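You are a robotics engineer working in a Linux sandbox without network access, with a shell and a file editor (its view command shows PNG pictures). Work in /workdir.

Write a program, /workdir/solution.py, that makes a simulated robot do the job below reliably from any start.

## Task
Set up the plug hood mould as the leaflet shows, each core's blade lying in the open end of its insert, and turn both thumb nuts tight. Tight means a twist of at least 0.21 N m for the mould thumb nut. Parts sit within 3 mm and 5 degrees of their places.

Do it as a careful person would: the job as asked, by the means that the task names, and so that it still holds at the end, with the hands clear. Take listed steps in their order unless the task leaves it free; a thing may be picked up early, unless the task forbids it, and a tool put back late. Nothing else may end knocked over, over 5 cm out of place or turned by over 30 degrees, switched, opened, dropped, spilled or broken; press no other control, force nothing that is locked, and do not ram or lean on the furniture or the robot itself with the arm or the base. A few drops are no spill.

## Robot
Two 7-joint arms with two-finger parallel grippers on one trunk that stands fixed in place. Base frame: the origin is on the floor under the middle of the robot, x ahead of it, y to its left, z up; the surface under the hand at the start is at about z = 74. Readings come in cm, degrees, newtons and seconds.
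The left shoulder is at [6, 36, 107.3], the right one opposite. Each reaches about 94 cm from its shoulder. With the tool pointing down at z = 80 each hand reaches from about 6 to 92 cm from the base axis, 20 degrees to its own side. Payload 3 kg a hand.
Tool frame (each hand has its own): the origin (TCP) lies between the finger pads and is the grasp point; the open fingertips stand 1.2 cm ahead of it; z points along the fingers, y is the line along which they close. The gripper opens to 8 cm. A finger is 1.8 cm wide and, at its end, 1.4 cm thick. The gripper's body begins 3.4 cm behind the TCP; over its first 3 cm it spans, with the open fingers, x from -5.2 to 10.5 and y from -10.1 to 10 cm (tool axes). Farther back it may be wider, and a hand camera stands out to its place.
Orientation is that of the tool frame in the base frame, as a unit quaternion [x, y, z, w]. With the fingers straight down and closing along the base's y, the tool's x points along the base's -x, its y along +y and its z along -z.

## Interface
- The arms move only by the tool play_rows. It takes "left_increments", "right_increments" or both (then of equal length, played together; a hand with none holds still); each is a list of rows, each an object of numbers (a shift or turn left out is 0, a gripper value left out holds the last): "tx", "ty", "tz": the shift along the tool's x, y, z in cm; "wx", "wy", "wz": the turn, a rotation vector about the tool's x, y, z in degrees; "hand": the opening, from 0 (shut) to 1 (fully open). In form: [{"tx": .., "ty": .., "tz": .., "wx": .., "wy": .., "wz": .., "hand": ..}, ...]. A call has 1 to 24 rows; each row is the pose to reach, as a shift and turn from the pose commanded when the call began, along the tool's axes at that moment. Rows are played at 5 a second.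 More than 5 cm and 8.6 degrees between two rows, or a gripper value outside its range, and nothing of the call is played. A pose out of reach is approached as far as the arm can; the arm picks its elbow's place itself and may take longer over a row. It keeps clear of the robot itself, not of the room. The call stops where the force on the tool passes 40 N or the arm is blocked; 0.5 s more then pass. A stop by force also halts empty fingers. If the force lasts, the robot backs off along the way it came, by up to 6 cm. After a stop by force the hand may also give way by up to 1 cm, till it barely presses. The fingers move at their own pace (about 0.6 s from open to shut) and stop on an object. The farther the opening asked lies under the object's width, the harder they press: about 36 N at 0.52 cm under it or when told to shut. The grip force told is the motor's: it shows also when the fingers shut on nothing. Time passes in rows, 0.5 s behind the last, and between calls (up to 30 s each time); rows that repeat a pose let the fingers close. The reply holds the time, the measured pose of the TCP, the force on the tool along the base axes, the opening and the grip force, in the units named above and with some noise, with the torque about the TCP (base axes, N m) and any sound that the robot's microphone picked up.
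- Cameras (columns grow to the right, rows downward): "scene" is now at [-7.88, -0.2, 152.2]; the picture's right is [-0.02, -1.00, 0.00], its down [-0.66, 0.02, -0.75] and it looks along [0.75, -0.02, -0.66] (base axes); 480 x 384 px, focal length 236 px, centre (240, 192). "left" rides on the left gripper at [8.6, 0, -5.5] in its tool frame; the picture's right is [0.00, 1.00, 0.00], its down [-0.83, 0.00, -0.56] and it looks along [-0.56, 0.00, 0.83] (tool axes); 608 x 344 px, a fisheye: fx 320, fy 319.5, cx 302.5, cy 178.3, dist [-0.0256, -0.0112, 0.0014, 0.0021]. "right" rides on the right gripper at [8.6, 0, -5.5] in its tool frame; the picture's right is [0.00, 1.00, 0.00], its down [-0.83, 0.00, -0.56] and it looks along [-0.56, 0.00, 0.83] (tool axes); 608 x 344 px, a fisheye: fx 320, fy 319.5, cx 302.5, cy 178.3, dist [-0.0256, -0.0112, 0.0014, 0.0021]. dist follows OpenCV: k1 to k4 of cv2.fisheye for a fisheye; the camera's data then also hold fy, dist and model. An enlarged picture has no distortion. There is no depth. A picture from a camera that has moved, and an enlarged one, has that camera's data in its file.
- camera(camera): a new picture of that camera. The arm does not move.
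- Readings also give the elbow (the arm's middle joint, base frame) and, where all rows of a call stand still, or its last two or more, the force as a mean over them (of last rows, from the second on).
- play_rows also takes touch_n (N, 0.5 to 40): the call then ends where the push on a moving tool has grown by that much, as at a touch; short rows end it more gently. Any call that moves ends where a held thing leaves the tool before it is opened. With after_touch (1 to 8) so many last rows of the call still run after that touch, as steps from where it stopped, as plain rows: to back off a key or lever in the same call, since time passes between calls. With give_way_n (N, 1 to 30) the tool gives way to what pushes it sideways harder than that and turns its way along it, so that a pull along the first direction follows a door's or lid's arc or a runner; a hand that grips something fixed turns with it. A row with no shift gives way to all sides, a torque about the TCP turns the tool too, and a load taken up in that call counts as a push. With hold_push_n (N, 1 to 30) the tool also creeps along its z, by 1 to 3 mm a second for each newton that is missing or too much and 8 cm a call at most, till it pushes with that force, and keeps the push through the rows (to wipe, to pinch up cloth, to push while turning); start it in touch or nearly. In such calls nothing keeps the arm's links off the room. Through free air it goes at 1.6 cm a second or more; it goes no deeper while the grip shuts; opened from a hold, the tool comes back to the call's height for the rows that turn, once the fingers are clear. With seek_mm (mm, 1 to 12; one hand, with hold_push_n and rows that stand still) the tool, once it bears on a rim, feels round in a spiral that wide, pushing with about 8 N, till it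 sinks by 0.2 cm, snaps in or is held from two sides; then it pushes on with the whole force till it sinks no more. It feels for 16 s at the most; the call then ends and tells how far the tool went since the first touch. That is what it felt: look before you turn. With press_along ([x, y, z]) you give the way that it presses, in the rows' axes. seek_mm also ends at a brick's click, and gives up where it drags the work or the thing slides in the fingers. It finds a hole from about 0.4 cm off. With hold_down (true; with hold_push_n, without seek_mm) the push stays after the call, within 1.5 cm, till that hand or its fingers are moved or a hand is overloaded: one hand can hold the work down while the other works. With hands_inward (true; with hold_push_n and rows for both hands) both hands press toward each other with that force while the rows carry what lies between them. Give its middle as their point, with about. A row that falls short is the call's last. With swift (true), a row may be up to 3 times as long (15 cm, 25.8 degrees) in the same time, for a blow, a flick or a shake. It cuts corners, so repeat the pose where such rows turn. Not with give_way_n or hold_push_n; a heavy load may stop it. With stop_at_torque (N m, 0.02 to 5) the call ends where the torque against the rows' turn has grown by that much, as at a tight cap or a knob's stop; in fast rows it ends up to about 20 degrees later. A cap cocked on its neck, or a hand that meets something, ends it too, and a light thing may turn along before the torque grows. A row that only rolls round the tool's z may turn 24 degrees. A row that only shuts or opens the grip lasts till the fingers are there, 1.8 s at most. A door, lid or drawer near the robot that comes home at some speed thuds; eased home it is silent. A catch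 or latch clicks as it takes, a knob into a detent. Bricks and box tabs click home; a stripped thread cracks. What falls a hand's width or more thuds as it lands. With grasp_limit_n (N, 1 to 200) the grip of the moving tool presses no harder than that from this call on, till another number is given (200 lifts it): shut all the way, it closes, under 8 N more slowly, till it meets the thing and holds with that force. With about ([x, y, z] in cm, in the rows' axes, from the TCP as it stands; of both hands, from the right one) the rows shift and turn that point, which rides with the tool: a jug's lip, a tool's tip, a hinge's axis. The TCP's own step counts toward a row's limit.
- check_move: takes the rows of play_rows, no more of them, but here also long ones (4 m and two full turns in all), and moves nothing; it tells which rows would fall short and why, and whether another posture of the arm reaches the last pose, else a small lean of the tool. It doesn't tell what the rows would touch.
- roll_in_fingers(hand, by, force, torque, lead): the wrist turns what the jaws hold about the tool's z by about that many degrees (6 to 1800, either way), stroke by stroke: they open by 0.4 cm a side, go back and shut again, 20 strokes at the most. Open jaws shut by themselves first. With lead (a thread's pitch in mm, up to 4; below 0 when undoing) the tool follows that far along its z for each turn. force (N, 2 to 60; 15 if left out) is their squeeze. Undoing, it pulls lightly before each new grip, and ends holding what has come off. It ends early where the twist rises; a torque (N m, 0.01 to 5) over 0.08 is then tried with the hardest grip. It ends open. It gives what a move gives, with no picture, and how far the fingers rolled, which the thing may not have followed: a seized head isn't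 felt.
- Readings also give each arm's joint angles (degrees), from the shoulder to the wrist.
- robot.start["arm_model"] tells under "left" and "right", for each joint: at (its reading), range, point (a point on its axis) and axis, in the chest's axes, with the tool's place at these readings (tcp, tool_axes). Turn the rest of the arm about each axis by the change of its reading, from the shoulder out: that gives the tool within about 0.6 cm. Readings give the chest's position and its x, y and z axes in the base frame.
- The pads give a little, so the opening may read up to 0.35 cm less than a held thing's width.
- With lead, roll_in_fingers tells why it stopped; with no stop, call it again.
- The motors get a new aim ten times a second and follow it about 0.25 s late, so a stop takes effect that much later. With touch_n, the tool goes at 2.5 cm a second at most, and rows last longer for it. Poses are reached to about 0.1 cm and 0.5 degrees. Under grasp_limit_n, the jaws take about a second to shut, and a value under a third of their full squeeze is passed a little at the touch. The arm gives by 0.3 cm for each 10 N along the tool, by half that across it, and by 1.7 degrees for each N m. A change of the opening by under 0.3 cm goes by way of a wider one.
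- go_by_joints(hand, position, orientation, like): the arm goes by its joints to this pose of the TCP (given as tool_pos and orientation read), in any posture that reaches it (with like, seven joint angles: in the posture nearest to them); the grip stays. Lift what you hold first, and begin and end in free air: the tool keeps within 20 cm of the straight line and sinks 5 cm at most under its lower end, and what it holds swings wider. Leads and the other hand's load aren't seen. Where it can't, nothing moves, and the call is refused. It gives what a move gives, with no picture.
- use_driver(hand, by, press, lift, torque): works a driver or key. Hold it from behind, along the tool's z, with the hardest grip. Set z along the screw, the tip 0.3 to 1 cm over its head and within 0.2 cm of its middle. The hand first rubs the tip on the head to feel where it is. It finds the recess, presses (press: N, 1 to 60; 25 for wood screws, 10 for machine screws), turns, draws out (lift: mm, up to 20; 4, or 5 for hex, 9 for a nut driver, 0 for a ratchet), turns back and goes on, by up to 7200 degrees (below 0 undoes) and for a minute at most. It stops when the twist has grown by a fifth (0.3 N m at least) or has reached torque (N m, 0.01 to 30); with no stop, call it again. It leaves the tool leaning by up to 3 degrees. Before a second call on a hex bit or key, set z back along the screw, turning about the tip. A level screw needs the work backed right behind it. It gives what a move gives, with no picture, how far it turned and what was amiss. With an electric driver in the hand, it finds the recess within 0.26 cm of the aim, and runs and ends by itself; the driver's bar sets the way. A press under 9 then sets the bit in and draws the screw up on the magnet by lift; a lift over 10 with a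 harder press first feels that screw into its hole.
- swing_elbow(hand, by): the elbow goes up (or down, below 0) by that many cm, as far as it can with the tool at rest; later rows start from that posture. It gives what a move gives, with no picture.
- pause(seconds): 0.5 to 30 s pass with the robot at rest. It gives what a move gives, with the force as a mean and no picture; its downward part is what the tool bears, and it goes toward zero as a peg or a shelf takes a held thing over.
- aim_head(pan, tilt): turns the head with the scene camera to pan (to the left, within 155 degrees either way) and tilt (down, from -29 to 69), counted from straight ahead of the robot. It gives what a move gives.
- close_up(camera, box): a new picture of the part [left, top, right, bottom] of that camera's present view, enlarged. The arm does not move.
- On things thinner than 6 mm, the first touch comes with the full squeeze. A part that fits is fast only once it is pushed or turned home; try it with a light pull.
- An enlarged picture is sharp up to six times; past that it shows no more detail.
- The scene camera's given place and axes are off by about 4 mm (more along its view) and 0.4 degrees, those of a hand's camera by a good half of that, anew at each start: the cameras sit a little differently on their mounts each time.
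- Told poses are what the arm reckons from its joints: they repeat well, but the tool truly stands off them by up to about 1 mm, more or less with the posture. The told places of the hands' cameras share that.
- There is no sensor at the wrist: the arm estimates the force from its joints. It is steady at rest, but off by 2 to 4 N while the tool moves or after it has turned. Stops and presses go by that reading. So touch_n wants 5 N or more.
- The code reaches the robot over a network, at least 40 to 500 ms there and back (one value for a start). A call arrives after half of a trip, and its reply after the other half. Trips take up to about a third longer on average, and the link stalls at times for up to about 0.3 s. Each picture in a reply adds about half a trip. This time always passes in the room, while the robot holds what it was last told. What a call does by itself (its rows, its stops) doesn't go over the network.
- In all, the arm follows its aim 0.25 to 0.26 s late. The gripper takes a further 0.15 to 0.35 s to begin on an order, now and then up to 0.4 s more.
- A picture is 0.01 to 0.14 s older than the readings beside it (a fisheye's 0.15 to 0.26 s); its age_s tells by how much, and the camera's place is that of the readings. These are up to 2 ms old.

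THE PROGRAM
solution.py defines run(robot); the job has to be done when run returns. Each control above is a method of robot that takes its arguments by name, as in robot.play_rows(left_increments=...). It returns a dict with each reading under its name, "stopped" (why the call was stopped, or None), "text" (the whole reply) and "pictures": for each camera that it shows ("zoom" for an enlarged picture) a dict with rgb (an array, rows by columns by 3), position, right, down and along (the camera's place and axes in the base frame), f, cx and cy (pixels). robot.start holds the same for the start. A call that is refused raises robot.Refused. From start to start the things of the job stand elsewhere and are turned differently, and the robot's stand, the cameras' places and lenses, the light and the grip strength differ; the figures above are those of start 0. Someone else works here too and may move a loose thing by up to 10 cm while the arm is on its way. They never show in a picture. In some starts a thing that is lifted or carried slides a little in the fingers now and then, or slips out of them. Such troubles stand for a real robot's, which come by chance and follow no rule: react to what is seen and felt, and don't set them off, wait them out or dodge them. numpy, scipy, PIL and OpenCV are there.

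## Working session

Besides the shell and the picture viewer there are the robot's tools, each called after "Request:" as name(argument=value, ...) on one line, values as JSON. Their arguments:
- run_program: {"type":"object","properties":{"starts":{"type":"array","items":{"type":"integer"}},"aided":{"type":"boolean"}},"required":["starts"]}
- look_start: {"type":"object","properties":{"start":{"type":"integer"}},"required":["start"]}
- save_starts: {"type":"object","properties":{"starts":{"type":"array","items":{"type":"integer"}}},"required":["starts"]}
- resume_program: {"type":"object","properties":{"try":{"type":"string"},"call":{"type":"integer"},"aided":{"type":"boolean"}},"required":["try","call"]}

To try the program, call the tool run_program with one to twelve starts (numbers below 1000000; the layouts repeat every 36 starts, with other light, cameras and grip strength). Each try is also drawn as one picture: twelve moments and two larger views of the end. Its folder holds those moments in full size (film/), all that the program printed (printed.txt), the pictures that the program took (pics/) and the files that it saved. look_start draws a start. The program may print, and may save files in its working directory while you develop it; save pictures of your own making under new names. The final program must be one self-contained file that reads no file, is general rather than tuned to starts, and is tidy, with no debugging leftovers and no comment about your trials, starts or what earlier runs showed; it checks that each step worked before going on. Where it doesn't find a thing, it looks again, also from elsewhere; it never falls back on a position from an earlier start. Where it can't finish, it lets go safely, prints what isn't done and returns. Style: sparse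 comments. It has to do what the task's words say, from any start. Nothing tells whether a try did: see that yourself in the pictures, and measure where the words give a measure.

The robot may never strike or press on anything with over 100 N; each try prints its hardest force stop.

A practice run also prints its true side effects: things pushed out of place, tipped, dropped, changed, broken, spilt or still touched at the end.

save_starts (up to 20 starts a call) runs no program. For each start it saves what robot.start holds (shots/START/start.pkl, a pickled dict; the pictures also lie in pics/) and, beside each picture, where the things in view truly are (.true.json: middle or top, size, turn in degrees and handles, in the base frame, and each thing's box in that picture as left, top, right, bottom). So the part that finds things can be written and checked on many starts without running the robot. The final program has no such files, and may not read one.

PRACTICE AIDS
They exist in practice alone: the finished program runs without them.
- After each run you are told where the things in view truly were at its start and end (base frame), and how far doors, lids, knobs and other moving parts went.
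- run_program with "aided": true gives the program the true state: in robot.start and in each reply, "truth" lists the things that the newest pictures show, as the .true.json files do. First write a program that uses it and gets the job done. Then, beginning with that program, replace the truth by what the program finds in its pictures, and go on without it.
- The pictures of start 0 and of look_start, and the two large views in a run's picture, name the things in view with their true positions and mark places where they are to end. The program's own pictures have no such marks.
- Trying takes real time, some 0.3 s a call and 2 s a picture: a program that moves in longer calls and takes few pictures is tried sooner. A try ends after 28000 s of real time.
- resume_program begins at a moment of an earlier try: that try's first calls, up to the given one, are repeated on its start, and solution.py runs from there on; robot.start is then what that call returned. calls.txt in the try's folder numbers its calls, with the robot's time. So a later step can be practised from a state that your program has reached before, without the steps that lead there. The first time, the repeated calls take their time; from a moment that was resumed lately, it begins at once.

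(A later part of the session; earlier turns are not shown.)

Request:
run_program(starts=[128,129,130,132,134,138,140,142,114,124,136,137], aided=true)

```text
start 128: the program ran to its end; ended at 1999 s after 778 calls; force stops 6, the hardest at 41 N; side effects: none; picture: runs/021_start128/film.png
truly, at the start (base frame, cm): brass cavity insert middle [56.0, 17.4, 75.0], turned -84.0 degrees; wide core pin middle [68.3, -25.9, 75.6], turned -114.0 degrees; copper cavity insert middle [67.7, 19.6, 75.0], turned -95.0 degrees; slim core pin middle [52.7, -17.1, 75.6], turned 12.0 degrees; copper cavity insert middle [61.5, 11.1, 75.0], turned -47.0 degrees; slim core pin middle [54.1, 2.0, 75.6], turned 141.0 degrees; brass cavity insert middle [67.5, 13.2, 75.0], turned 71.0 degrees; wide core pin middle [61.9, -30.5, 75.6], turned -103.0 degrees; guide pin middle [55.6, -3.3, 76.1], turned -15.0 degrees; guide pin middle [42.9, 3.6, 76.1], turned -56.0 degrees; mould top plate middle [74.9, -3.5, 74.8], turned -93.0 degrees; sprue bush middle [47.7, -26.5, 75.2], turned 112.0 degrees; mould thumb nut middle [82.0, 3.7, 74.8], turned 64.0 degrees; mould thumb nut middle [81.6, -7.9, 74.8], turned 123.0 degrees; guide rod middle [72.5, -38.9, 84.2], turned -90.0 degrees; press iron middle [80.0, -41.7, 87.8], turned -90.0 degrees
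truly, at the end (base frame, cm): brass cavity insert middle [65.2, -12.3, 76.4], turned -103.0 degrees; wide core pin middle [63.1, -11.8, 77.0], turned -102.0 degrees; copper cavity insert middle [66.0, -8.7, 76.4], turned -103.0 degrees; slim core pin middle [64.7, -4.8, 77.0], turned -103.0 degrees; copper cavity insert middle [66.8, -5.3, 76.4], turned -103.0 degrees; slim core pin middle [63.9, -8.3, 77.0], turned -103.0 degrees; brass cavity insert middle [67.6, -1.8, 76.4], turned -103.0 degrees; wide core pin middle [65.5, -1.3, 77.0], turned -103.0 degrees; guide pin middle [68.2, 0.9, 77.5], turned 69.0 degrees; guide pin middle [64.6, -15.0, 77.5], turned -137.0 degrees; mould top plate middle [66.4, -7.1, 78.2], turned -103.0 degrees; sprue bush middle [66.3, -7.0, 79.2], turned 103.0 degrees; mould thumb nut middle [68.8, 3.5, 79.8], turned -15.0 degrees; mould thumb nut middle [64.0, -17.6, 79.8], turned 57.0 degrees; nylon spacer middle [60.0, -44.5, 78.3], turned -90.0 degrees; nylon spacer middle [60.0, -38.9, 78.3], turned -90.0 degrees
#360 thumb nut: the thumb nut is not down on the plate
#388 thumb nut: the thumb nut is not down on the plate
#426 thumb nut: the thumb nut is not down on the plate
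#442 thumb nut: stopped in row 7 (left hand): the force on the tool passed its limit at 40 N (t
#451 thumb nut: stopped in row 2 (left hand): the force on the tool passed its limit at 40 N (t
#460 thumb nut: stopped in row 2 (left hand): the force on the tool passed its limit at 40 N (t
#469 thumb nut: stopped in row 2 (left hand): the force on the tool passed its limit at 40 N (t
#478 thumb nut: stopped in row 2 (left hand): the force on the tool passed its limit at 40 N (t
#504 thumb nut: the thumb nut does not get tight
#515 thumb nut: stopped in row 2 (left hand): the force on the tool passed its limit at 41 N (t
#541 thumb nut: the thumb nut does not get tight
#567 thumb nut: the thumb nut does not get tight
#593 thumb nut: the thumb nut does not get tight
#619 thumb nut: the thumb nut does not get tight
#645 thumb nut: the thumb nut does not get tight
#670 thumb nut: the thumb nut does not get tight
#697 thumb nut: the thumb nut does not get tight
#723 thumb nut: the thumb nut does not get tight
#748 thumb nut: the thumb nut does not get tight
#774 thumb nut: the thumb nut does not get tight
#778 Not done: thumb nut
#778 END calls 778 cpu 58 real 2045

start 129: the program ran to its end; ended at 1258 s after 494 calls; force stops 0; side effects: none; picture: runs/021_start129/film.png
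truly, at the start (base frame, cm): brass cavity insert middle [50.7, 14.6, 75.0], turned -89.0 degrees; wide core pin middle [52.6, 6.5, 75.6], turned -83.0 degrees; copper cavity insert middle [59.6, 15.8, 75.0], turned -89.0 degrees; slim core pin middle [44.4, -28.0, 75.6], turned 140.0 degrees; copper cavity insert middle [44.4, 11.8, 75.0], turned -93.0 degrees; slim core pin middle [45.5, -4.9, 75.6], turned 82.0 degrees; brass cavity insert middle [67.5, 22.2, 75.0], turned 18.0 degrees; wide core pin middle [61.1, -24.5, 75.6], turned -177.0 degrees; guide pin middle [81.6, 25.3, 76.1], turned -136.0 degrees; guide pin middle [70.2, -2.0, 76.1], turned 79.0 degrees; mould top plate middle [75.0, -1.0, 74.8], turned -90.0 degrees; sprue bush middle [82.6, -13.1, 75.2], turned 144.0 degrees; mould thumb nut middle [82.9, -6.1, 74.8], turned 10.0 degrees; mould thumb nut middle [67.9, -19.1, 74.8], turned 111.0 degrees; guide rod middle [72.5, -33.9, 84.2], turned -90.0 degrees; press iron middle [80.0, -36.7, 87.8], turned -90.0 degrees
truly, at the end (base frame, cm): brass cavity insert middle [64.3, -6.4, 76.4], turned -90.0 degrees; wide core pin middle [62.2, -6.4, 77.0], turned -90.0 degrees; copper cavity insert middle [64.3, -2.8, 76.4], turned -90.0 degrees; slim core pin middle [62.2, 0.8, 77.0], turned -90.0 degrees; copper cavity insert middle [64.3, 0.8, 76.4], turned -90.0 degrees; slim core pin middle [62.1, -2.8, 77.0], turned -90.0 degrees; brass cavity insert middle [64.3, 4.4, 76.4], turned -90.0 degrees; wide core pin middle [62.2, 4.4, 77.0], turned -90.0 degrees; guide pin middle [64.3, -9.2, 77.5], turned -59.0 degrees; guide pin middle [64.3, 7.2, 77.5], turned 153.0 degrees; mould top plate middle [64.2, -1.0, 78.2], turned -90.0 degrees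; sprue bush middle [64.2, -1.0, 79.2], turned 144.0 degrees; mould thumb nut middle [64.3, 9.8, 79.8], turned 2.0 degrees; mould thumb nut middle [64.3, -11.8, 79.8], turned 70.0 degrees; nylon spacer middle [60.0, -39.5, 78.3], turned -90.0 degrees; nylon spacer middle [60.0, -33.9, 78.3], turned -90.0 degrees
#167 guide pin: the guide pin is not in the fingers
#177 guide pin: no guide pin is within reach
#193 guide pin: no guide pin is within reach
#220 guide pin: no guide pin is within reach
#230 guide pin: no guide pin is within reach
#236 guide pin: no guide pin is within reach
#242 guide pin: no guide pin is within reach
#248 guide pin: no guide pin is within reach
#254 guide pin: no guide pin is within reach
#260 guide pin: no guide pin is within reach
#266 guide pin: no guide pin is within reach
#272 guide pin: no guide pin is within reach
#278 guide pin: no guide pin is within reach
#284 guide pin: no guide pin is within reach
#290 guide pin: no guide pin is within reach
#296 guide pin: no guide pin is within reach
#302 guide pin: no guide pin is within reach
#494 The mould is set up and both thumb nuts are tight.
#494 END calls 494 cpu 225 real 1534

start 130: the program ran to its end; ended at 1024 s after 458 calls; force stops 0; side effects: none; picture: runs/021_start130/film.png
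truly, at the start (base frame, cm): brass cavity insert middle [55.4, 16.3, 75.0], turned -113.0 degrees; wide core pin middle [57.0, -36.0, 75.6], turned 164.0 degrees; copper cavity insert middle [66.9, 13.1, 75.0], turned -94.0 degrees; slim core pin middle [38.3, -20.7, 75.6], turned -158.0 degrees; copper cavity insert middle [54.6, 3.8, 75.0], turned -129.0 degrees; slim core pin middle [83.7, -36.3, 75.6], turned -37.0 degrees; brass cavity insert middle [65.6, 8.4, 75.0], turned -86.0 degrees; wide core pin middle [71.4, -28.6, 75.6], turned -14.0 degrees; guide pin middle [51.5, -5.4, 76.1], turned -80.0 degrees; guide pin middle [54.8, -12.4, 76.1], turned -11.0 degrees; mould top plate middle [72.6, -9.8, 74.8], turned -94.0 degrees; sprue bush middle [51.4, -17.4, 75.2], turned 137.0 degrees; mould thumb nut middle [86.3, 21.0, 74.8], turned 48.0 degrees; mould thumb nut middle [80.7, -17.3, 74.8], turned 103.0 degrees; mould bolster middle [63.0, -11.0, 77.6], turned -90.0 degrees; nylon spacer middle [60.0, -43.9, 78.3], turned -90.0 degrees
truly, at the end (base frame, cm): brass cavity insert middle [64.3, -16.4, 76.4], turned -90.0 degrees; wide core pin middle [62.1, -5.6, 77.0], turned -90.0 degrees; copper cavity insert middle [64.3, -12.7, 76.4], turned -90.0 degrees; slim core pin middle [62.2, -12.8, 77.0], turned -90.0 degrees; copper cavity insert middle [64.2, -9.2, 76.4], turned -89.0 degrees; slim core pin middle [62.1, -9.1, 77.0], turned -90.0 degrees; brass cavity insert middle [64.2, -5.6, 76.4], turned -89.0 degrees; wide core pin middle [62.1, -16.3, 77.0], turned -90.0 degrees; guide pin middle [64.3, -19.1, 77.5], turned -156.0 degrees; guide pin middle [64.2, -2.8, 77.5], turned 79.0 degrees; mould top plate middle [64.2, -11.0, 78.2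], turned -90.0 degrees; sprue bush middle [64.2, -11.0, 79.2], turned 134.0 degrees; mould thumb nut middle [64.2, -0.2, 79.8], turned -23.0 degrees; mould thumb nut middle [64.3, -21.8, 79.8], turned -179.0 degrees; nylon spacer middle [60.0, -49.5, 78.3], turned -90.0 degrees; nylon spacer middle [60.0, -43.9, 78.3], turned -90.0 degrees
#225 sprue bush: the sprue bush is not in the fingers
#263 thumb nut: stopped in row 8 (right hand): the held thing left the tool; the commanded pose
#283 thumb nut: stopped in row 8 (right hand): the held thing left the tool; the commanded pose
#458 The mould is set up and both thumb nuts are tight.
#458 END calls 458 cpu 83 real 1311

start 132: the program ran to its end; ended at 1153 s after 421 calls; force stops 0; side effects: none; picture: runs/021_start132/film.png
truly, at the start (base frame, cm): brass cavity insert middle [50.3, 12.6, 75.0], turned -77.0 degrees; wide core pin middle [50.1, 6.9, 75.6], turned -135.0 degrees; copper cavity insert middle [71.3, 25.2, 75.0], turned -97.0 degrees; slim core pin middle [49.1, -19.2, 75.6], turned 9.0 degrees; copper cavity insert middle [56.4, 14.6, 75.0], turned -86.0 degrees; slim core pin middle [42.7, -6.5, 75.6], turned -160.0 degrees; brass cavity insert middle [66.9, 19.6, 75.0], turned -86.0 degrees; wide core pin middle [63.1, -22.0, 75.6], turned -14.0 degrees; guide pin middle [83.4, 28.1, 76.1], turned -155.0 degrees; guide pin middle [83.9, -2.9, 76.1], turned 30.0 degrees; mould top plate middle [73.8, -0.7, 74.8], turned -95.0 degrees; sprue bush middle [51.7, -1.4, 75.2], turned -41.0 degrees; mould thumb nut middle [81.2, 7.6, 74.8], turned -144.0 degrees; mould thumb nut middle [82.5, -8.1, 74.8], turned 7.0 degrees; guide rod middle [72.5, -33.9, 84.2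], turned -90.0 degrees; nylon spacer middle [60.0, -33.9, 78.3], turned -90.0 degrees
truly, at the end (base frame, cm): brass cavity insert middle [64.1, -6.3, 76.4], turned -90.0 degrees; wide core pin middle [62.1, -6.4, 77.0], turned -90.0 degrees; copper cavity insert middle [64.1, 0.8, 76.4], turned -90.0 degrees; slim core pin middle [62.0, 0.8, 77.0], turned -90.0 degrees; copper cavity insert middle [64.1, -2.7, 76.4], turned -90.0 degrees; slim core pin middle [62.0, -2.8, 77.0], turned -90.0 degrees; brass cavity insert middle [64.1, 4.4, 76.4], turned -90.0 degrees; wide core pin middle [62.0, 4.4, 77.0], turned -90.0 degrees; guide pin middle [64.2, -9.1, 77.5], turned 115.0 degrees; guide pin middle [64.1, 7.2, 77.5], turned 105.0 degrees; mould top plate middle [64.2, -1.0, 78.2], turned -90.0 degrees; sprue bush middle [64.1, -1.0, 79.2], turned -41.0 degrees; mould thumb nut middle [64.2, -11.8, 79.8], turned -121.0 degrees; mould thumb nut middle [64.1, 9.8, 79.8], turned 10.0 degrees; nylon spacer middle [60.0, -39.5, 78.3], turned -90.0 degrees; nylon spacer middle [60.0, -33.9, 78.3], turned -90.0 degrees
#45 brass insert: no brass insert is within reach
#54 brass insert: no brass insert is within reach
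#421 The mould is set up and both thumb nuts are tight.
#421 END calls 421 cpu 107 real 1469

start 134: the program ran to its end; ended at 921 s after 421 calls; force stops 1, the hardest at 40 N; side effects: none; picture: runs/021_start134/film.png
truly, at the start (base frame, cm): brass cavity insert middle [45.9, 17.2, 75.0], turned -75.0 degrees; wide core pin middle [83.0, -6.6, 75.6], turned 5.0 degrees; copper cavity insert middle [67.5, 24.9, 75.0], turned -132.0 degrees; slim core pin middle [48.7, 0.1, 75.6], turned -121.0 degrees; copper cavity insert middle [59.0, 17.5, 75.0], turned 146.0 degrees; slim core pin middle [44.0, -17.1, 75.6], turned 50.0 degrees; brass cavity insert middle [64.5, 16.5, 75.0], turned -171.0 degrees; wide core pin middle [66.2, -23.1, 75.6], turned -113.0 degrees; guide pin middle [53.3, 14.7, 76.1], turned -18.0 degrees; guide pin middle [84.7, 3.6, 76.1], turned 10.0 degrees; mould top plate middle [75.1, -1.2, 74.8], turned -93.0 degrees; sprue bush middle [53.8, -19.3, 75.2], turned 95.0 degrees; mould thumb nut middle [74.9, 31.3, 74.8], turned 132.0 degrees; mould thumb nut middle [82.1, 8.3, 74.8], turned -2.0 degrees; guide rod middle [72.5, -33.9, 84.2], turned -90.0 degrees; nylon spacer middle [60.0, -33.9, 78.3], turned -90.0 degrees
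truly, at the end (base frame, cm): brass cavity insert middle [64.3, -6.3, 76.4], turned -90.0 degrees; wide core pin middle [62.1, 4.4, 77.0], turned -90.0 degrees; copper cavity insert middle [64.3, -2.8, 76.4], turned -90.0 degrees; slim core pin middle [62.2, -2.8, 77.0], turned -90.0 degrees; copper cavity insert middle [64.3, 0.8, 76.4], turned -90.0 degrees; slim core pin middle [62.2, 0.8, 77.0], turned -90.0 degrees; brass cavity insert middle [64.3, 4.4, 76.4], turned -91.0 degrees; wide core pin middle [62.2, -6.3, 77.0], turned -90.0 degrees; guide pin middle [64.3, 7.2, 77.5], turned 58.0 degrees; guide pin middle [64.2, -9.2, 77.5], turned -62.0 degrees; mould top plate middle [64.2, -1.0, 78.2], turned -90.0 degrees; sprue bush middle [64.2, -1.0, 79.2], turned 95.0 degrees; mould thumb nut middle [64.3, -11.8, 79.8], turned 149.0 degrees; mould thumb nut middle [64.3, 9.8, 79.8], turned 16.0 degrees; nylon spacer middle [60.0, -39.5, 78.3], turned -90.0 degrees; nylon spacer middle [60.0, -33.9, 78.3], turned -90.0 degrees
#177 guide pin: the guide pin is not where it was seen
#204 guide pin: no guide pin is within reach
#216 guide pin: the guide pin is not where it was seen
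#240 guide pin: the guide pin is not where it was seen
#421 The mould is set up and both thumb nuts are tight.
#421 END calls 421 cpu 103 real 1291

start 138: the program ran to its end; ended at 1037 s after 450 calls; force stops 0; side effects: none; picture: runs/021_start138/film.png
truly, at the start (base frame, cm): brass cavity insert middle [58.2, 16.9, 75.0], turned -90.0 degrees; wide core pin middle [67.8, -21.5, 75.6], turned 53.0 degrees; copper cavity insert middle [65.5, 25.2, 75.0], turned -77.0 degrees; slim core pin middle [52.4, 1.7, 75.6], turned -70.0 degrees; copper cavity insert middle [53.3, 10.0, 75.0], turned -87.0 degrees; slim core pin middle [52.0, -6.7, 75.6], turned -65.0 degrees; brass cavity insert middle [67.4, 14.8, 75.0], turned -84.0 degrees; wide core pin middle [54.0, -12.9, 75.6], turned -92.0 degrees; guide pin middle [79.4, 26.0, 76.1], turned 15.0 degrees; guide pin middle [79.2, -10.5, 76.1], turned 99.0 degrees; mould top plate middle [71.7, -1.8, 74.8], turned -91.0 degrees; sprue bush middle [80.9, 2.6, 75.2], turned 0.0 degrees; mould thumb nut middle [80.7, 12.4, 74.8], turned -77.0 degrees; mould thumb nut middle [53.5, -26.9, 74.8], turned 91.0 degrees; nylon spacer middle [60.0, -33.9, 78.3], turned -90.0 degrees; return spring middle [66.0, -33.9, 79.0], turned -90.0 degrees
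truly, at the end (base frame, cm): brass cavity insert middle [64.2, -6.3, 76.4], turned -90.0 degrees; wide core pin middle [62.1, 4.5, 77.0], turned -90.0 degrees; copper cavity insert middle [64.2, -2.7, 76.4], turned -90.0 degrees; slim core pin middle [62.1, -2.7, 77.0], turned -90.0 degrees; copper cavity insert middle [64.2, 0.9, 76.4], turned -90.0 degrees; slim core pin middle [62.1, 0.9, 77.0], turned -90.0 degrees; brass cavity insert middle [64.1, 4.5, 76.4], turned -90.0 degrees; wide core pin middle [62.1, -6.3, 77.0], turned -90.0 degrees; guide pin middle [64.2, -9.1, 77.5], turned -75.0 degrees; guide pin middle [64.2, 7.3, 77.5], turned -69.0 degrees; mould top plate middle [64.2, -0.9, 78.2], turned -90.0 degrees; sprue bush middle [64.2, -0.9, 79.2], turned 0.0 degrees; mould thumb nut middle [64.2, 9.9, 79.8], turned -107.0 degrees; mould thumb nut middle [64.2, -11.7, 79.8], turned 113.0 degrees; nylon spacer middle [60.0, -39.5, 78.3], turned -90.0 degrees; nylon spacer middle [60.0, -33.9, 78.3], turned -90.0 degrees
#68 copper insert: stopped in row 5 (left hand): the held thing left the tool; the commanded p
#219 guide pin: stopped in row 8 (right hand): the held thing left the tool; the commanded pose
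#379 thumb nut: the thumb nut is not where it was seen
#450 The mould is set up and both thumb nuts are tight.
#450 END calls 450 cpu 101 real 1239

start 140: the program ran to its end; ended at 1353 s after 562 calls; force stops 0; side effects: none; picture: runs/021_start140/film.png
truly, at the start (base frame, cm): brass cavity insert middle [58.2, 25.3, 75.0], turned -125.0 degrees; wide core pin middle [59.2, -20.1, 75.6], turned -44.0 degrees; copper cavity insert middle [67.5, 25.5, 75.0], turned -104.0 degrees; slim core pin middle [48.0, -13.3, 75.6], turned 170.0 degrees; copper cavity insert middle [51.7, 5.7, 75.0], turned -118.0 degrees; slim core pin middle [54.3, -13.7, 75.6], turned 60.0 degrees; brass cavity insert middle [67.1, 15.9, 75.0], turned -70.0 degrees; wide core pin middle [43.1, -4.5, 75.6], turned 94.0 degrees; guide pin middle [81.8, 26.3, 76.1], turned -98.0 degrees; guide pin middle [70.1, 8.7, 76.1], turned 67.0 degrees; mould top plate middle [75.0, -1.0, 74.8], turned -90.0 degrees; sprue bush middle [83.5, -5.9, 75.2], turned -85.0 degrees; mould thumb nut middle [81.6, -0.4, 74.8], turned -104.0 degrees; mould thumb nut middle [53.9, -4.3, 74.8], turned -116.0 degrees; guide rod middle [72.5, -33.9, 84.2], turned -90.0 degrees; press iron middle [80.0, -36.7, 87.8], turned -90.0 degrees
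truly, at the end (base frame, cm): brass cavity insert middle [64.3, -6.4, 76.4], turned -90.0 degrees; wide core pin middle [62.2, -6.4, 77.0], turned -90.0 degrees; copper cavity insert middle [64.3, 0.8, 76.4], turned -90.0 degrees; slim core pin middle [62.2, -2.8, 77.0], turned -90.0 degrees; copper cavity insert middle [64.3, -2.8, 76.4], turned -90.0 degrees; slim core pin middle [62.2, 0.8, 77.0], turned -90.0 degrees; brass cavity insert middle [64.3, 4.4, 76.4], turned -90.0 degrees; wide core pin middle [62.2, 4.4, 77.0], turned -90.0 degrees; guide pin middle [64.3, -9.2, 77.5], turned -8.0 degrees; guide pin middle [64.3, 7.2, 77.5], turned 142.0 degrees; mould top plate middle [64.2, -1.0, 78.2], turned -90.0 degrees; sprue bush middle [64.2, -1.1, 79.2], turned -81.0 degrees; mould thumb nut middle [64.3, 9.8, 79.8], turned -131.0 degrees; mould thumb nut middle [64.3, -11.8, 79.8], turned -101.0 degrees; nylon spacer middle [60.0, -39.5, 78.3], turned -90.0 degrees; nylon spacer middle [60.0, -33.9, 78.3], turned -90.0 degrees
#55 brass insert: stopped in row 11 (left hand): the held thing left the tool; the commanded p
#82 brass insert: the brass insert is not in the fingers
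#92 brass insert: no brass insert is within reach
#106 brass insert: the brass insert is not in the fingers
#124 brass insert: the brass insert is not in the fingers
#190 brass insert: stopped in row 4 (left hand): the held thing left the tool; the commanded po
#328 guide pin: no guide pin is within reach
#341 guide pin: the guide pin is not where it was seen
#379 guide pin: no guide pin is within reach
#388 guide pin: no guide pin is within reach
#562 The mould is set up and both thumb nuts are tight.
#562 END calls 562 cpu 360 real 1719

start 142: the program ran to its end; ended at 811 s after 360 calls; force stops 0; side effects: none; picture: runs/021_start142/film.png
truly, at the start (base frame, cm): brass cavity insert middle [44.2, 8.5, 75.0], turned 71.0 degrees; wide core pin middle [45.6, -39.9, 75.6], turned 150.0 degrees; copper cavity insert middle [67.1, 19.6, 75.0], turned -90.0 degrees; slim core pin middle [62.3, -24.0, 75.6], turned 26.0 degrees; copper cavity insert middle [54.1, 8.9, 75.0], turned -91.0 degrees; slim core pin middle [52.9, -5.0, 75.6], turned -23.0 degrees; brass cavity insert middle [66.1, 12.5, 75.0], turned -121.0 degrees; wide core pin middle [38.4, -24.2, 75.6], turned 61.0 degrees; guide pin middle [55.0, -13.3, 76.1], turned -112.0 degrees; guide pin middle [78.0, 1.2, 76.1], turned -133.0 degrees; mould top plate middle [72.1, -6.6, 74.8], turned -87.0 degrees; sprue bush middle [82.1, -11.8, 75.2], turned 126.0 degrees; mould thumb nut middle [83.2, 5.1, 74.8], turned -175.0 degrees; mould thumb nut middle [69.6, -27.8, 74.8], turned 14.0 degrees; guide rod middle [72.5, -38.9, 84.2], turned -90.0 degrees; nylon spacer middle [60.0, -38.9, 78.3], turned -90.0 degrees
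truly, at the end (base frame, cm): brass cavity insert middle [64.3, -0.6, 76.4], turned -90.0 degrees; wide core pin middle [62.2, -0.6, 77.0], turned -90.0 degrees; copper cavity insert middle [64.3, -7.8, 76.4], turned -90.0 degrees; slim core pin middle [62.1, -7.8, 77.0], turned -90.0 degrees; copper cavity insert middle [64.2, -4.2, 76.4], turned -90.0 degrees; slim core pin middle [62.1, -4.2, 77.0], turned -90.0 degrees; brass cavity insert middle [64.3, -11.4, 76.4], turned -90.0 degrees; wide core pin middle [62.2, -11.4, 77.0], turned -90.0 degrees; guide pin middle [64.2, -14.2, 77.5], turned 173.0 degrees; guide pin middle [64.3, 2.2, 77.5], turned -58.0 degrees; mould top plate middle [64.2, -5.9, 78.2], turned -90.0 degrees; sprue bush middle [64.2, -5.9, 79.2], turned 129.0 degrees; mould thumb nut middle [64.3, 4.8, 79.8], turned 132.0 degrees; mould thumb nut middle [64.3, -16.8, 79.8], turned -9.0 degrees; nylon spacer middle [60.0, -44.5, 78.3], turned -90.0 degrees; nylon spacer middle [60.0, -38.9, 78.3], turned -90.0 degrees
#198 top plate: stopped in row 7 (right hand): the held thing left the tool; the commanded pose
#360 The mould is set up and both thumb nuts are tight.
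#360 END calls 360 cpu 75 real 1065

start 114: the program ran to its end; ended at 961 s after 358 calls; force stops 0; side effects: none; picture: runs/021_start114/film.png
truly, at the start (base frame, cm): brass cavity insert middle [58.0, 21.3, 75.0], turned -147.0 degrees; wide core pin middle [52.5, -30.9, 75.6], turned -75.0 degrees; copper cavity insert middle [67.1, 17.8, 75.0], turned 23.0 degrees; slim core pin middle [53.4, -25.8, 75.6], turned -80.0 degrees; copper cavity insert middle [47.7, -0.4, 75.0], turned -156.0 degrees; slim core pin middle [39.0, -30.9, 75.6], turned 161.0 degrees; brass cavity insert middle [66.6, 10.8, 75.0], turned 176.0 degrees; wide core pin middle [62.8, -30.2, 75.6], turned 29.0 degrees; guide pin middle [68.7, 5.4, 76.1], turned 8.0 degrees; guide pin middle [61.7, 4.7, 76.1], turned 160.0 degrees; mould top plate middle [73.5, -13.2, 74.8], turned -88.0 degrees; sprue bush middle [74.1, -37.9, 75.4], turned 179.0 degrees; mould thumb nut middle [82.1, -11.4, 74.8], turned 174.0 degrees; mould thumb nut middle [81.4, -0.5, 74.8], turned 127.0 degrees; mould bolster middle [63.0, -11.0, 77.6], turned -90.0 degrees; nylon spacer middle [60.0, -43.9, 78.3], turned -90.0 degrees
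truly, at the end (base frame, cm): brass cavity insert middle [64.3, -16.4, 76.4], turned -89.0 degrees; wide core pin middle [54.7, -25.5, 75.0], turned -33.0 degrees; copper cavity insert middle [64.3, -9.1, 76.4], turned -90.0 degrees; slim core pin middle [52.9, -23.2, 74.8], turned 15.0 degrees; copper cavity insert middle [64.3, -12.7, 76.4], turned -90.0 degrees; slim core pin middle [39.0, -30.9, 75.6], turned 161.0 degrees; brass cavity insert middle [64.3, -5.5, 76.4], turned -90.0 degrees; wide core pin middle [62.2, -16.3, 77.0], turned -90.0 degrees; guide pin middle [68.7, 5.4, 76.1], turned 8.0 degrees; guide pin middle [61.7, 4.7, 76.1], turned 160.0 degrees; mould top plate middle [73.5, -13.2, 74.8], turned -88.0 degrees; sprue bush middle [74.1, -37.9, 75.4], turned 179.0 degrees; mould thumb nut middle [82.1, -11.4, 74.8], turned 174.0 degrees; mould thumb nut middle [81.4, -0.5, 74.8], turned 127.0 degrees; nylon spacer middle [60.0, -49.5, 78.3], turned -90.0 degrees; nylon spacer middle [60.0, -43.9, 78.3], turned -90.0 degrees
#42 brass insert: stopped in row 5 (right hand): the held thing left the tool; the commanded p
#134 wide core: stopped in row 9 (right hand): the held thing left the tool; the commanded pose
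#164 wide core: the wide core is not where it was seen
#176 wide core: the wide core is not where it was seen
#186 wide core: the wide core is not where it was seen
#196 wide core: the wide core is not where it was seen
#206 wide core: the wide core is not where it was seen
#216 wide core: the wide core is not where it was seen
#226 wide core: the wide core is not where it was seen
#236 wide core: the wide core is not where it was seen
#246 wide core: the wide core is not where it was seen
#256 wide core: the wide core is not where it was seen
#266 wide core: the wide core is not where it was seen
#276 wide core: the wide core is not where it was seen
#286 wide core: the wide core is not where it was seen
#296 wide core: the wide core is not where it was seen
#306 wide core: the wide core is not where it was seen
#316 wide core: the wide core is not where it was seen
#326 wide core: the wide core is not where it was seen
#336 wide core: the wide core is not where it was seen
#346 wide core: the wide core is not where it was seen
#356 wide core: the wide core is not where it was seen
#358 Not done: wide core, slim core, slim core, guide pin, guide pin, top plate, sprue bush, th
#358 END calls 358 cpu 460 real 1354

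start 124: the program ran to its end; ended at 853 s after 380 calls; force stops 0; side effects: none; picture: runs/021_start124/film.png
truly, at the start (base frame, cm): brass cavity insert middle [61.4, 19.4, 75.0], turned -57.0 degrees; wide core pin middle [69.4, -29.6, 75.6], turned 172.0 degrees; copper cavity insert middle [70.8, 21.6, 75.0], turned -84.0 degrees; slim core pin middle [52.8, -26.5, 75.6], turned -85.0 degrees; copper cavity insert middle [50.6, 5.4, 75.0], turned -85.0 degrees; slim core pin middle [88.5, -32.2, 75.6], turned -171.0 degrees; brass cavity insert middle [72.9, 11.3, 75.0], turned -69.0 degrees; wide core pin middle [54.1, -2.5, 75.6], turned 164.0 degrees; guide pin middle [58.3, -4.3, 76.1], turned 46.0 degrees; guide pin middle [57.5, 10.9, 76.1], turned 58.0 degrees; mould top plate middle [79.8, -6.2, 74.8], turned -93.0 degrees; sprue bush middle [86.7, 6.4, 75.2], turned -1.0 degrees; mould thumb nut middle [87.1, -1.8, 74.8], turned -112.0 degrees; mould thumb nut middle [74.2, -22.5, 74.8], turned -92.0 degrees; nylon spacer middle [65.0, -38.9, 78.3], turned -90.0 degrees; guide rod middle [77.5, -38.9, 84.2], turned -90.0 degrees
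truly, at the end (base frame, cm): brass cavity insert middle [69.3, -0.6, 76.4], turned -90.0 degrees; wide core pin middle [67.2, -0.6, 77.0], turned -90.0 degrees; copper cavity insert middle [69.3, -4.2, 76.4], turned -90.0 degrees; slim core pin middle [67.2, -7.8, 77.0], turned -90.0 degrees; copper cavity insert middle [69.3, -7.8, 76.4], turned -90.0 degrees; slim core pin middle [67.2, -4.2, 77.0], turned -90.0 degrees; brass cavity insert middle [69.3, -11.4, 76.4], turned -90.0 degrees; wide core pin middle [67.2, -11.4, 77.0], turned -90.0 degrees; guide pin middle [69.2, 2.2, 77.5], turned 135.0 degrees; guide pin middle [69.3, -14.2, 77.5], turned -107.0 degrees; mould top plate middle [69.2, -6.0, 78.2], turned -90.0 degrees; sprue bush middle [69.2, -6.0, 79.2], turned -1.0 degrees; mould thumb nut middle [69.2, 4.8, 79.8], turned 121.0 degrees; mould thumb nut middle [69.3, -16.8, 79.8], turned -144.0 degrees; nylon spacer middle [65.0, -44.5, 78.3], turned -90.0 degrees; nylon spacer middle [65.0, -38.9, 78.3], turned -90.0 degrees
#380 The mould is set up and both thumb nuts are tight.
#380 END calls 380 cpu 63 real 1141

start 136: the program ran to its end; ended at 1197 s after 477 calls; force stops 0; side effects: none; picture: runs/021_start136/film.png
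truly, at the start (base frame, cm): brass cavity insert middle [62.2, 35.7, 75.0], turned -60.0 degrees; wide core pin middle [51.4, 1.8, 75.6], turned 5.0 degrees; copper cavity insert middle [68.8, 36.1, 75.0], turned -82.0 degrees; slim core pin middle [74.7, -11.9, 75.6], turned -132.0 degrees; copper cavity insert middle [58.2, 26.5, 75.0], turned -97.0 degrees; slim core pin middle [57.0, -10.9, 75.6], turned 18.0 degrees; brass cavity insert middle [73.0, 29.9, 75.0], turned -115.0 degrees; wide core pin middle [60.8, 10.1, 75.6], turned -4.0 degrees; guide pin middle [45.7, 32.3, 76.1], turned 18.0 degrees; guide pin middle [80.0, 37.4, 76.1], turned 159.0 degrees; mould top plate middle [77.9, 10.7, 74.8], turned -89.0 degrees; sprue bush middle [86.5, -1.9, 75.2], turned -167.0 degrees; mould thumb nut middle [85.0, 12.5, 74.8], turned 164.0 degrees; mould thumb nut middle [88.0, 3.9, 74.8], turned -79.0 degrees; nylon spacer middle [65.0, -23.9, 78.3], turned -90.0 degrees; return spring middle [71.0, -23.9, 79.0], turned -90.0 degrees
truly, at the end (base frame, cm): brass cavity insert middle [69.2, 14.5, 76.4], turned -90.0 degrees; wide core pin middle [67.2, 3.6, 77.0], turned -90.0 degrees; copper cavity insert middle [69.3, 10.9, 76.4], turned -90.0 degrees; slim core pin middle [67.1, 10.8, 77.0], turned -90.0 degrees; copper cavity insert middle [69.3, 7.3, 76.4], turned -90.0 degrees; slim core pin middle [67.2, 7.2, 77.0], turned -90.0 degrees; brass cavity insert middle [69.2, 3.7, 76.4], turned -90.0 degrees; wide core pin middle [67.2, 14.4, 77.0], turned -90.0 degrees; guide pin middle [69.2, 0.8, 77.5], turned -42.0 degrees; guide pin middle [69.2, 17.2, 77.5], turned -140.0 degrees; mould top plate middle [69.2, 8.9, 78.2], turned -90.0 degrees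; sprue bush middle [69.2, 8.9, 79.2], turned -167.0 degrees; mould thumb nut middle [69.3, -1.8, 79.8], turned 68.0 degrees; mould thumb nut middle [69.2, 19.8, 79.8], turned -1.0 degrees; new press base middle [67.0, -49.5, 85.5], turned -90.0 degrees; pegged anvil middle [61.0, -66.7, 75.9], turned -86.0 degrees
#158 slim core: the slim core has slid in the fingers
#199 guide pin: stopped in row 11 (left hand): the held thing left the tool; the commanded pose
#230 guide pin: no guide pin is within reach
#242 guide pin: the guide pin is not where it was seen
#261 guide pin: the guide pin is not where it was seen
#348 thumb nut: stopped in row 11 (left hand): the held thing left the tool; the commanded pose
#477 The mould is set up and both thumb nuts are tight.
#477 END calls 477 cpu 120 real 1418

start 137: the program ran to its end; ended at 867 s after 398 calls; force stops 0; side effects: none; picture: runs/021_start137/film.png
truly, at the start (base frame, cm): brass cavity insert middle [63.3, 23.8, 75.0], turned -85.0 degrees; wide core pin middle [52.6, -14.8, 75.6], turned -144.0 degrees; copper cavity insert middle [70.1, 26.4, 75.0], turned -110.0 degrees; slim core pin middle [70.8, -22.2, 75.6], turned -145.0 degrees; copper cavity insert middle [55.4, 10.3, 75.0], turned -57.0 degrees; slim core pin middle [45.8, -15.1, 75.6], turned 25.0 degrees; brass cavity insert middle [69.2, 17.4, 75.0], turned -73.0 degrees; wide core pin middle [61.5, -23.4, 75.6], turned 7.0 degrees; guide pin middle [77.9, 23.3, 74.6], turned -163.0 degrees; guide pin middle [58.3, 25.5, 76.1], turned -116.0 degrees; mould top plate middle [79.5, -1.8, 74.8], turned -90.0 degrees; sprue bush middle [86.3, 3.8, 75.2], turned -43.0 degrees; mould thumb nut middle [90.3, 25.9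, 74.8], turned 146.0 degrees; mould thumb nut middle [59.4, -5.4, 74.8], turned 22.0 degrees; mould bolster middle [68.0, -1.0, 77.6], turned -90.0 degrees; guide rod middle [77.5, -33.9, 84.2], turned -90.0 degrees
truly, at the end (base frame, cm): brass cavity insert middle [69.3, -6.4, 76.4], turned -90.0 degrees; wide core pin middle [67.1, -6.4, 77.0], turned -90.0 degrees; copper cavity insert middle [69.3, -2.8, 76.4], turned -90.0 degrees; slim core pin middle [67.2, -2.8, 77.0], turned -90.0 degrees; copper cavity insert middle [69.3, 0.9, 76.4], turned -90.0 degrees; slim core pin middle [67.2, 0.9, 77.0], turned -90.0 degrees; brass cavity insert middle [69.3, 4.5, 76.4], turned -90.0 degrees; wide core pin middle [67.1, 4.4, 77.0], turned -90.0 degrees; guide pin middle [69.2, 7.3, 77.5], turned -106.0 degrees; guide pin middle [69.2, -9.1, 77.5], turned 153.0 degrees; mould top plate middle [69.2, -0.9, 78.2], turned -90.0 degrees; sprue bush middle [69.2, -0.8, 79.2], turned -43.0 degrees; mould thumb nut middle [69.3, 9.8, 79.8], turned 179.0 degrees; mould thumb nut middle [69.3, -11.8, 79.8], turned -56.0 degrees; nylon spacer middle [65.0, -39.5, 78.3], turned -90.0 degrees; nylon spacer middle [65.0, -33.9, 78.3], turned -90.0 degrees
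#175 guide pin: no guide pin is within reach
#398 The mould is set up and both thumb nuts are tight.
#398 END calls 398 cpu 70 real 1150
```

```bash
cd /workdir; python3 tools/odd.py 021 | cut -c1-400; awk '/^#3[0-9][0-9] ===== thumb/{p=1} p' runs/021_start128/trace.txt | sed -E 's/q \[[^]]*\]//' | cut -c1-250 | awk 'NR<12 || (NR>40 && NR<100)'
```

```text
start114 
start124 #172 inspect guide pin[55.71  8.02 74.6 ] h-89 t90 s0.50 e3.2 {WRONG -1.79 -2.88 -1.50 h0 T0}
start128 #360 seat thumb nut s0.46 o0.14 | #388 seat thumb nut s0.29 o0.11 | #426 seat thumb nut s0.21 o0.05 | .442 FORCE | .451 FORCE | .460 FORCE | .469 FORCE | .478 FORCE
start129 #193 inspect guide pin[58.95 -8.34 74.63] h90 t91 s0.75 e2.4 {WRONG -11.25 -6.54 -1.47 h0 T0} | #349 short top plate 0.73
start130 #129 short wide core 1.01
start132 #218 short guide pin 0.96 | #224 short guide pin 0.97 | #230 short guide pin 0.96 | #234 short guide pin 0.96 | #240 seat guide pin s0.57 o0.17 | #418 seat thumb nut s0.67 o0.16
start134 .89 FORCE
start136 #58 short brass insert 0.8 | #156 load slim core 0.410 !0.632 {0.00 -0.06 0.03 h1 T4}
start137 
start138 #447 seat thumb nut s0.60 o0.16
start140 #68 inspect brass insert[64.24  0.79 77.57] h92 t90 s0.57 e7.2 {WRONG -0.06 -3.51 0.77 h0 T29} | #71 inspect brass insert[64.16  0.82 77.75] h-0 t85 s0.80 e15.0 {WRONG -0.14 -3.48 0.95 h0 T29} | #75 inspect brass insert[64.79 -1.39 77.55] h180 t180 s0.66 e7.6 {WRONG 0.49 5.01 1.15 h0 T0} | #101 inspect brass insert[63.31  0.81 77.68] h-180 t88 s0.68 e7.0 {WRONG -0.99 -3.49 0.88 h0 T29} | 
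start142 
#304 ===== thumb nut@10.8 
#304 plan thumb nut[44.95 -3.87 74.76] h0 t0 s0.00 e0.0 {-0.05 0.03 -0.04 h0 T0} thumb nut@10.8 -> Move(left c0.13 w3.0 hc0.0 open5.2/4.2 pick y-15 l0 end y-45 l0 SEAT sl0 at[0.  0.  1.4]) (0.1s) 
   .305 play l n9  t667 [44.85, -3.89, 81.57] F [1.9, -1.9, 0.6] w 5.15 0.1  
#306 look [thumb nut[44.95 -3.87 74.76] h-0 t0 s0.71 e8.3 {-0.05 0.03 -0.04 h0 T0}; sprue bush[44.34 -3.68 75.18] h0 t0 s0.43 e4.6 {WRONG -19.86 2.32 -4.02 h0 T0}; thumb nut[45.25 -3.94 74.79] h180 t180 s0.41 e4.1 {WRONG 0.25 -0.04 -0.01 h0 T0}] v306
#306 inspect left thumb nut[44.95 -3.87 74.76] h0 t0 s0.00 e0.0 {-0.05 0.03 -0.04 h0 T0} -> thumb nut[44.95 -3.87 74.76] h-0 t0 s0.71 e8.3 {-0.05 0.03 -0.04 h0 T0} (0.2s) 
#306 plan thumb nut[44.95 -3.87 74.76] h-0 t0 s0.71 e8.3 {-0.05 0.03 -0.04 h0 T0} thumb nut@10.8 -> Move(left c0.08 w3.0 hc0.0 open5.2/4.2 pick y-15 l0 end y-45 l0 SEAT sl0 at[0.  0.  1.4]) (0.1s) 
   .307 play l n4  t669 [44.86, -3.88, 81.57] F [2.7, -1.5, 0.4] w 5.15 0.1  
   .308 play l n6 {'touch_n': 8} t671 [44.84, -3.85, 78.52] F [-2.0, 0.9, -0.4] w 5.15 0.0  
   .309 play l n6 {'touch_n': 8} t673 [44.86, -3.82, 75.56] F [0.2, -0.1, 1.1] w 5.15 0.2  
   .310 play l n2  t674 [44.87, -3.81, 75.58] F [0.2, -0.3, 1.0] w 5.15 0.1  
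   .311 play l n1  t676 [44.86, -3.81, 75.56] F [0.3, -0.7, 0.1] w 2.91 20.1  
   .339 play l n1  t744 [64.19, 4.83, 80.96] F [3.1, -3.1, 0.4] w 2.94 20.0  
   .340 play l n16  t748 [64.2, 4.83, 80.89] F [5.0, -4.2, -1.3] w 2.94 19.8  
   .341 play l n13  t752 [64.15, 4.84, 80.96] F [0.9, -0.9, -0.2] w 3.94 0.0  
   .342 play l n2  t753 [64.17, 4.87, 80.96] F [1.2, -1.7, 0.4] w 3.94 0.0  
   .343 play l n1  t755 [64.2, 4.82, 80.97] F [2.3, -2.8, -0.5] w 2.88 19.8  
   .344 play l n16  t759 [64.17, 4.83, 80.89] F [0.3, 0.3, -1.7] w 2.88 20.3  
   .345 play l n7  t761 [64.2, 4.87, 80.92] F [0.1, -0.1, -2.7] w 3.97 0.0  
   .346 play l n2  t762 [64.19, 4.85, 80.91] F [1.5, -0.7, -3.0] w 3.97 0.0  
   .347 roll l n1 {'by': 360, 'force': 60, 'torque': 0.3, 'lead': 1.25} t797 [64.16, 4.79, 81.06] F [1.7, 0.3, -1.6] w 4.51 0.1  
   .348 play l n8  t799 [64.18, 4.79, 81.04] F [1.5, 0.6, -3.0] w 4.03 0.2  
   .349 play l n2  t800 [64.13, 4.83, 80.88] F [-0.9, 2.6, 0.1] w 4.03 0.0  
   .350 roll l n1 {'by': 360, 'force': 60, 'torque': 0.3, 'lead': 1.25} t835 [64.11, 4.91, 80.97] F [0.5, 0.7, 0.0] w 4.61 0.0  
   .351 play l n2  t837 [64.11, 4.94, 80.92] F [0.9, 0.7, -1.3] w 4.0 0.0  
   .352 play l n2  t838 [64.21, 4.81, 80.95] F [1.8, 0.6, -1.2] w 4.0 0.0  
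   .353 roll l n1 {'by': 360, 'force': 60, 'torque': 0.3, 'lead': 1.25} t892 [63.98, 4.87, 81.03] F [0.7, 0.8, -1.7] w 4.51 0.1  the twist at the wrist rose to the torque asked for
   .354 play l n6  t894 [64.03, 4.92, 81.02] F [-1.0, -1.2, -0.6] w 4.0 0.1  
   .355 play l n2  t896 [64.21, 4.85, 80.85] F [0.8, 0.9, -1.7] w 4.0 0.1  
   .356 play l n1  t897 [64.11, 4.79, 80.84] F [-4.0, -1.6, -0.4] w 2.94 20.1  
   .357 play l n9  t899 [64.04, 4.9, 80.84] F [-4.9, 3.7, -0.5] w 2.88 19.3  
   .358 play l n1  t901 [64.21, 4.84, 80.9] F [0.2, -0.3, -1.3] w 4.16 0.1  
   .359 play l n9  t903 [64.2, 4.87, 86.9] F [1.1, 0.9, -2.9] w 4.16 0.1  
#360 seat thumb nut[64.13  4.88 79.76] h135 t0 s0.46 e3.7 {0.13 -0.02 -0.04 h0 T0} [-0.14  0.02  0.  ] [thumb nut[64.14  4.89 80.78] h135 t4 s0.25 e0.6 {WRONG 0.14 -0.01 0.98 h0 T0}] v360_062_seat.jpg
#360 !! tighten thumb nut@10.8 SETBACK: the thumb nut is not down on the plate 
Setback with the thumb nut: the thumb nut is not down on the plate
   .361 play l n3  t905 [64.2, 4.86, 86.89] F [1.0, 0.7, -3.3] w 4.16 0.0  
   .362 play l n20  t910 [39.91, 42.16, 103.31] F [0.0, -1.0, -0.6] w 4.16 0.1  
   .363 play l n6  t912 [35.98, 47.98, 105.83] F [0.4, -1.4, 0.3] w 4.16 0.1  
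#363 recover thumb nut@10.8 -> None (0.0s) 
   .364 play l n20  t916 [59.32, 12.23, 88.54] F [-0.2, 0.0, 0.7] w 4.96 0.1  
   .365 play l n7  t918 [64.17, 4.84, 84.95] F [0.2, -0.6, 1.0] w 4.96 0.1  
   .366 play l n10 {'touch_n': 7} t921 [64.21, 4.79, 81.23] F [-0.8, -0.4, -2.1] w 4.96 0.1  
   .367 play l n4  t923 [64.22, 4.85, 81.26] F [1.3, -0.8, -1.9] w 3.97 0.0  
   .368 play l n2  t924 [64.2, 4.86, 81.04] F [-0.2, -0.2, -0.5] w 3.97 0.1  
   .369 play l n1  t926 [64.07, 4.94, 81.01] F [-2.1, 2.2, 0.3] w 2.88 19.6  
   .370 play l n16  t929 [64.18, 4.75, 81.06] F [-1.5, -1.3, -0.6] w 2.94 19.9  
   .371 play l n13  t933 [64.23, 4.83, 80.98] F [2.1, 0.0, -0.9] w 4.06 0.0  
   .372 play l n2  t934 [64.23, 4.81, 80.91] F [0.2, -0.5, 1.1] w 4.06 0.1  
   .373 play l n1  t936 [64.11, 4.96, 80.89] F [-2.6, 2.4, -1.4] w 2.94 20.2  
   .374 play l n16  t940 [64.13, 4.73, 80.96] F [-2.0, 0.9, -1.0] w 2.88 19.7  
   .375 play l n13  t943 [64.26, 4.84, 80.89] F [0.9, -0.3, -0.1] w 3.97 0.1  
   .376 play l n2  t944 [64.22, 4.82, 80.89] F [1.0, -1.2, 0.8] w 3.97 0.1  
   .377 play l n1  t946 [64.13, 5.01, 80.87] F [-3.9, 4.2, 2.1] w 2.94 20.0  
   .378 play l n16  t949 [64.19, 4.75, 80.99] F [0.7, -2.8, -3.1] w 2.88 19.5  
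   .379 play l n7  t952 [64.18, 4.82, 80.91] F [-0.6, 1.3, -2.6] w 3.97 0.0  
   .380 play l n2  t953 [64.2, 4.81, 80.9] F [0.6, 1.1, -2.3] w 3.97 0.1  
   .381 roll l n1 {'by': 360, 'force': 60, 'torque': 0.3, 'lead': 1.25} t984 [64.02, 4.99, 81.05] F [1.3, 0.7, -3.0] w 4.48 0.1  the twist at the wrist rose to the torque asked for
   .382 play l n3  t986 [64.04, 4.94, 81.04] F [0.3, -1.4, -1.5] w 3.97 0.0  
   .383 play l n2  t987 [64.22, 4.83, 80.9] F [1.1, 1.7, -2.0] w 3.97 0.1  
   .384 play l n1  t988 [64.17, 4.8, 80.91] F [-1.8, 0.8, -1.5] w 2.94 20.0  
   .385 play l n9  t991 [63.95, 4.93, 80.9] F [-8.9, 5.7, 0.6] w 2.88 20.2  
   .386 play l n1  t993 [63.95, 4.94, 80.9] F [-0.1, 2.1, -3.7] w 4.16 0.0  
   .387 play l n9  t995 [64.02, 4.93, 86.92] F [0.4, 0.4, -3.7] w 4.16 0.0  
#388 seat thumb nut[64.17  4.9  79.76] h135 t0 s0.29 e1.2 {0.17 -0.10 -0.04 h0 T0} [-0.1   0.04  0.  ] [thumb nut[64.17  4.92 80.78] h135 t2 s0.19 e-0.3 {WRONG 0.17 -0.08 0.98 h0 T0}] v388_063_seat.jpg
#388 !! tighten thumb nut@10.8 SETBACK: the thumb nut is not down on the plate 
Setback with the thumb nut: the thumb nut is not down on the plate
   .389 play l n3  t997 [64.02, 4.92, 86.91] F [0.6, 0.7, -2.8] w 4.16 0.1  
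   .390 play l n20  t1002 [39.78, 42.13, 103.24] F [0.3, 0.2, -3.3] w 4.16 0.2  
   .391 play l n6  t1004 [35.95, 48.01, 105.88] F [0.9, -1.1, 0.6] w 4.16 0.1  
#391 recover thumb nut@10.8 -> None (0.0s) 
```

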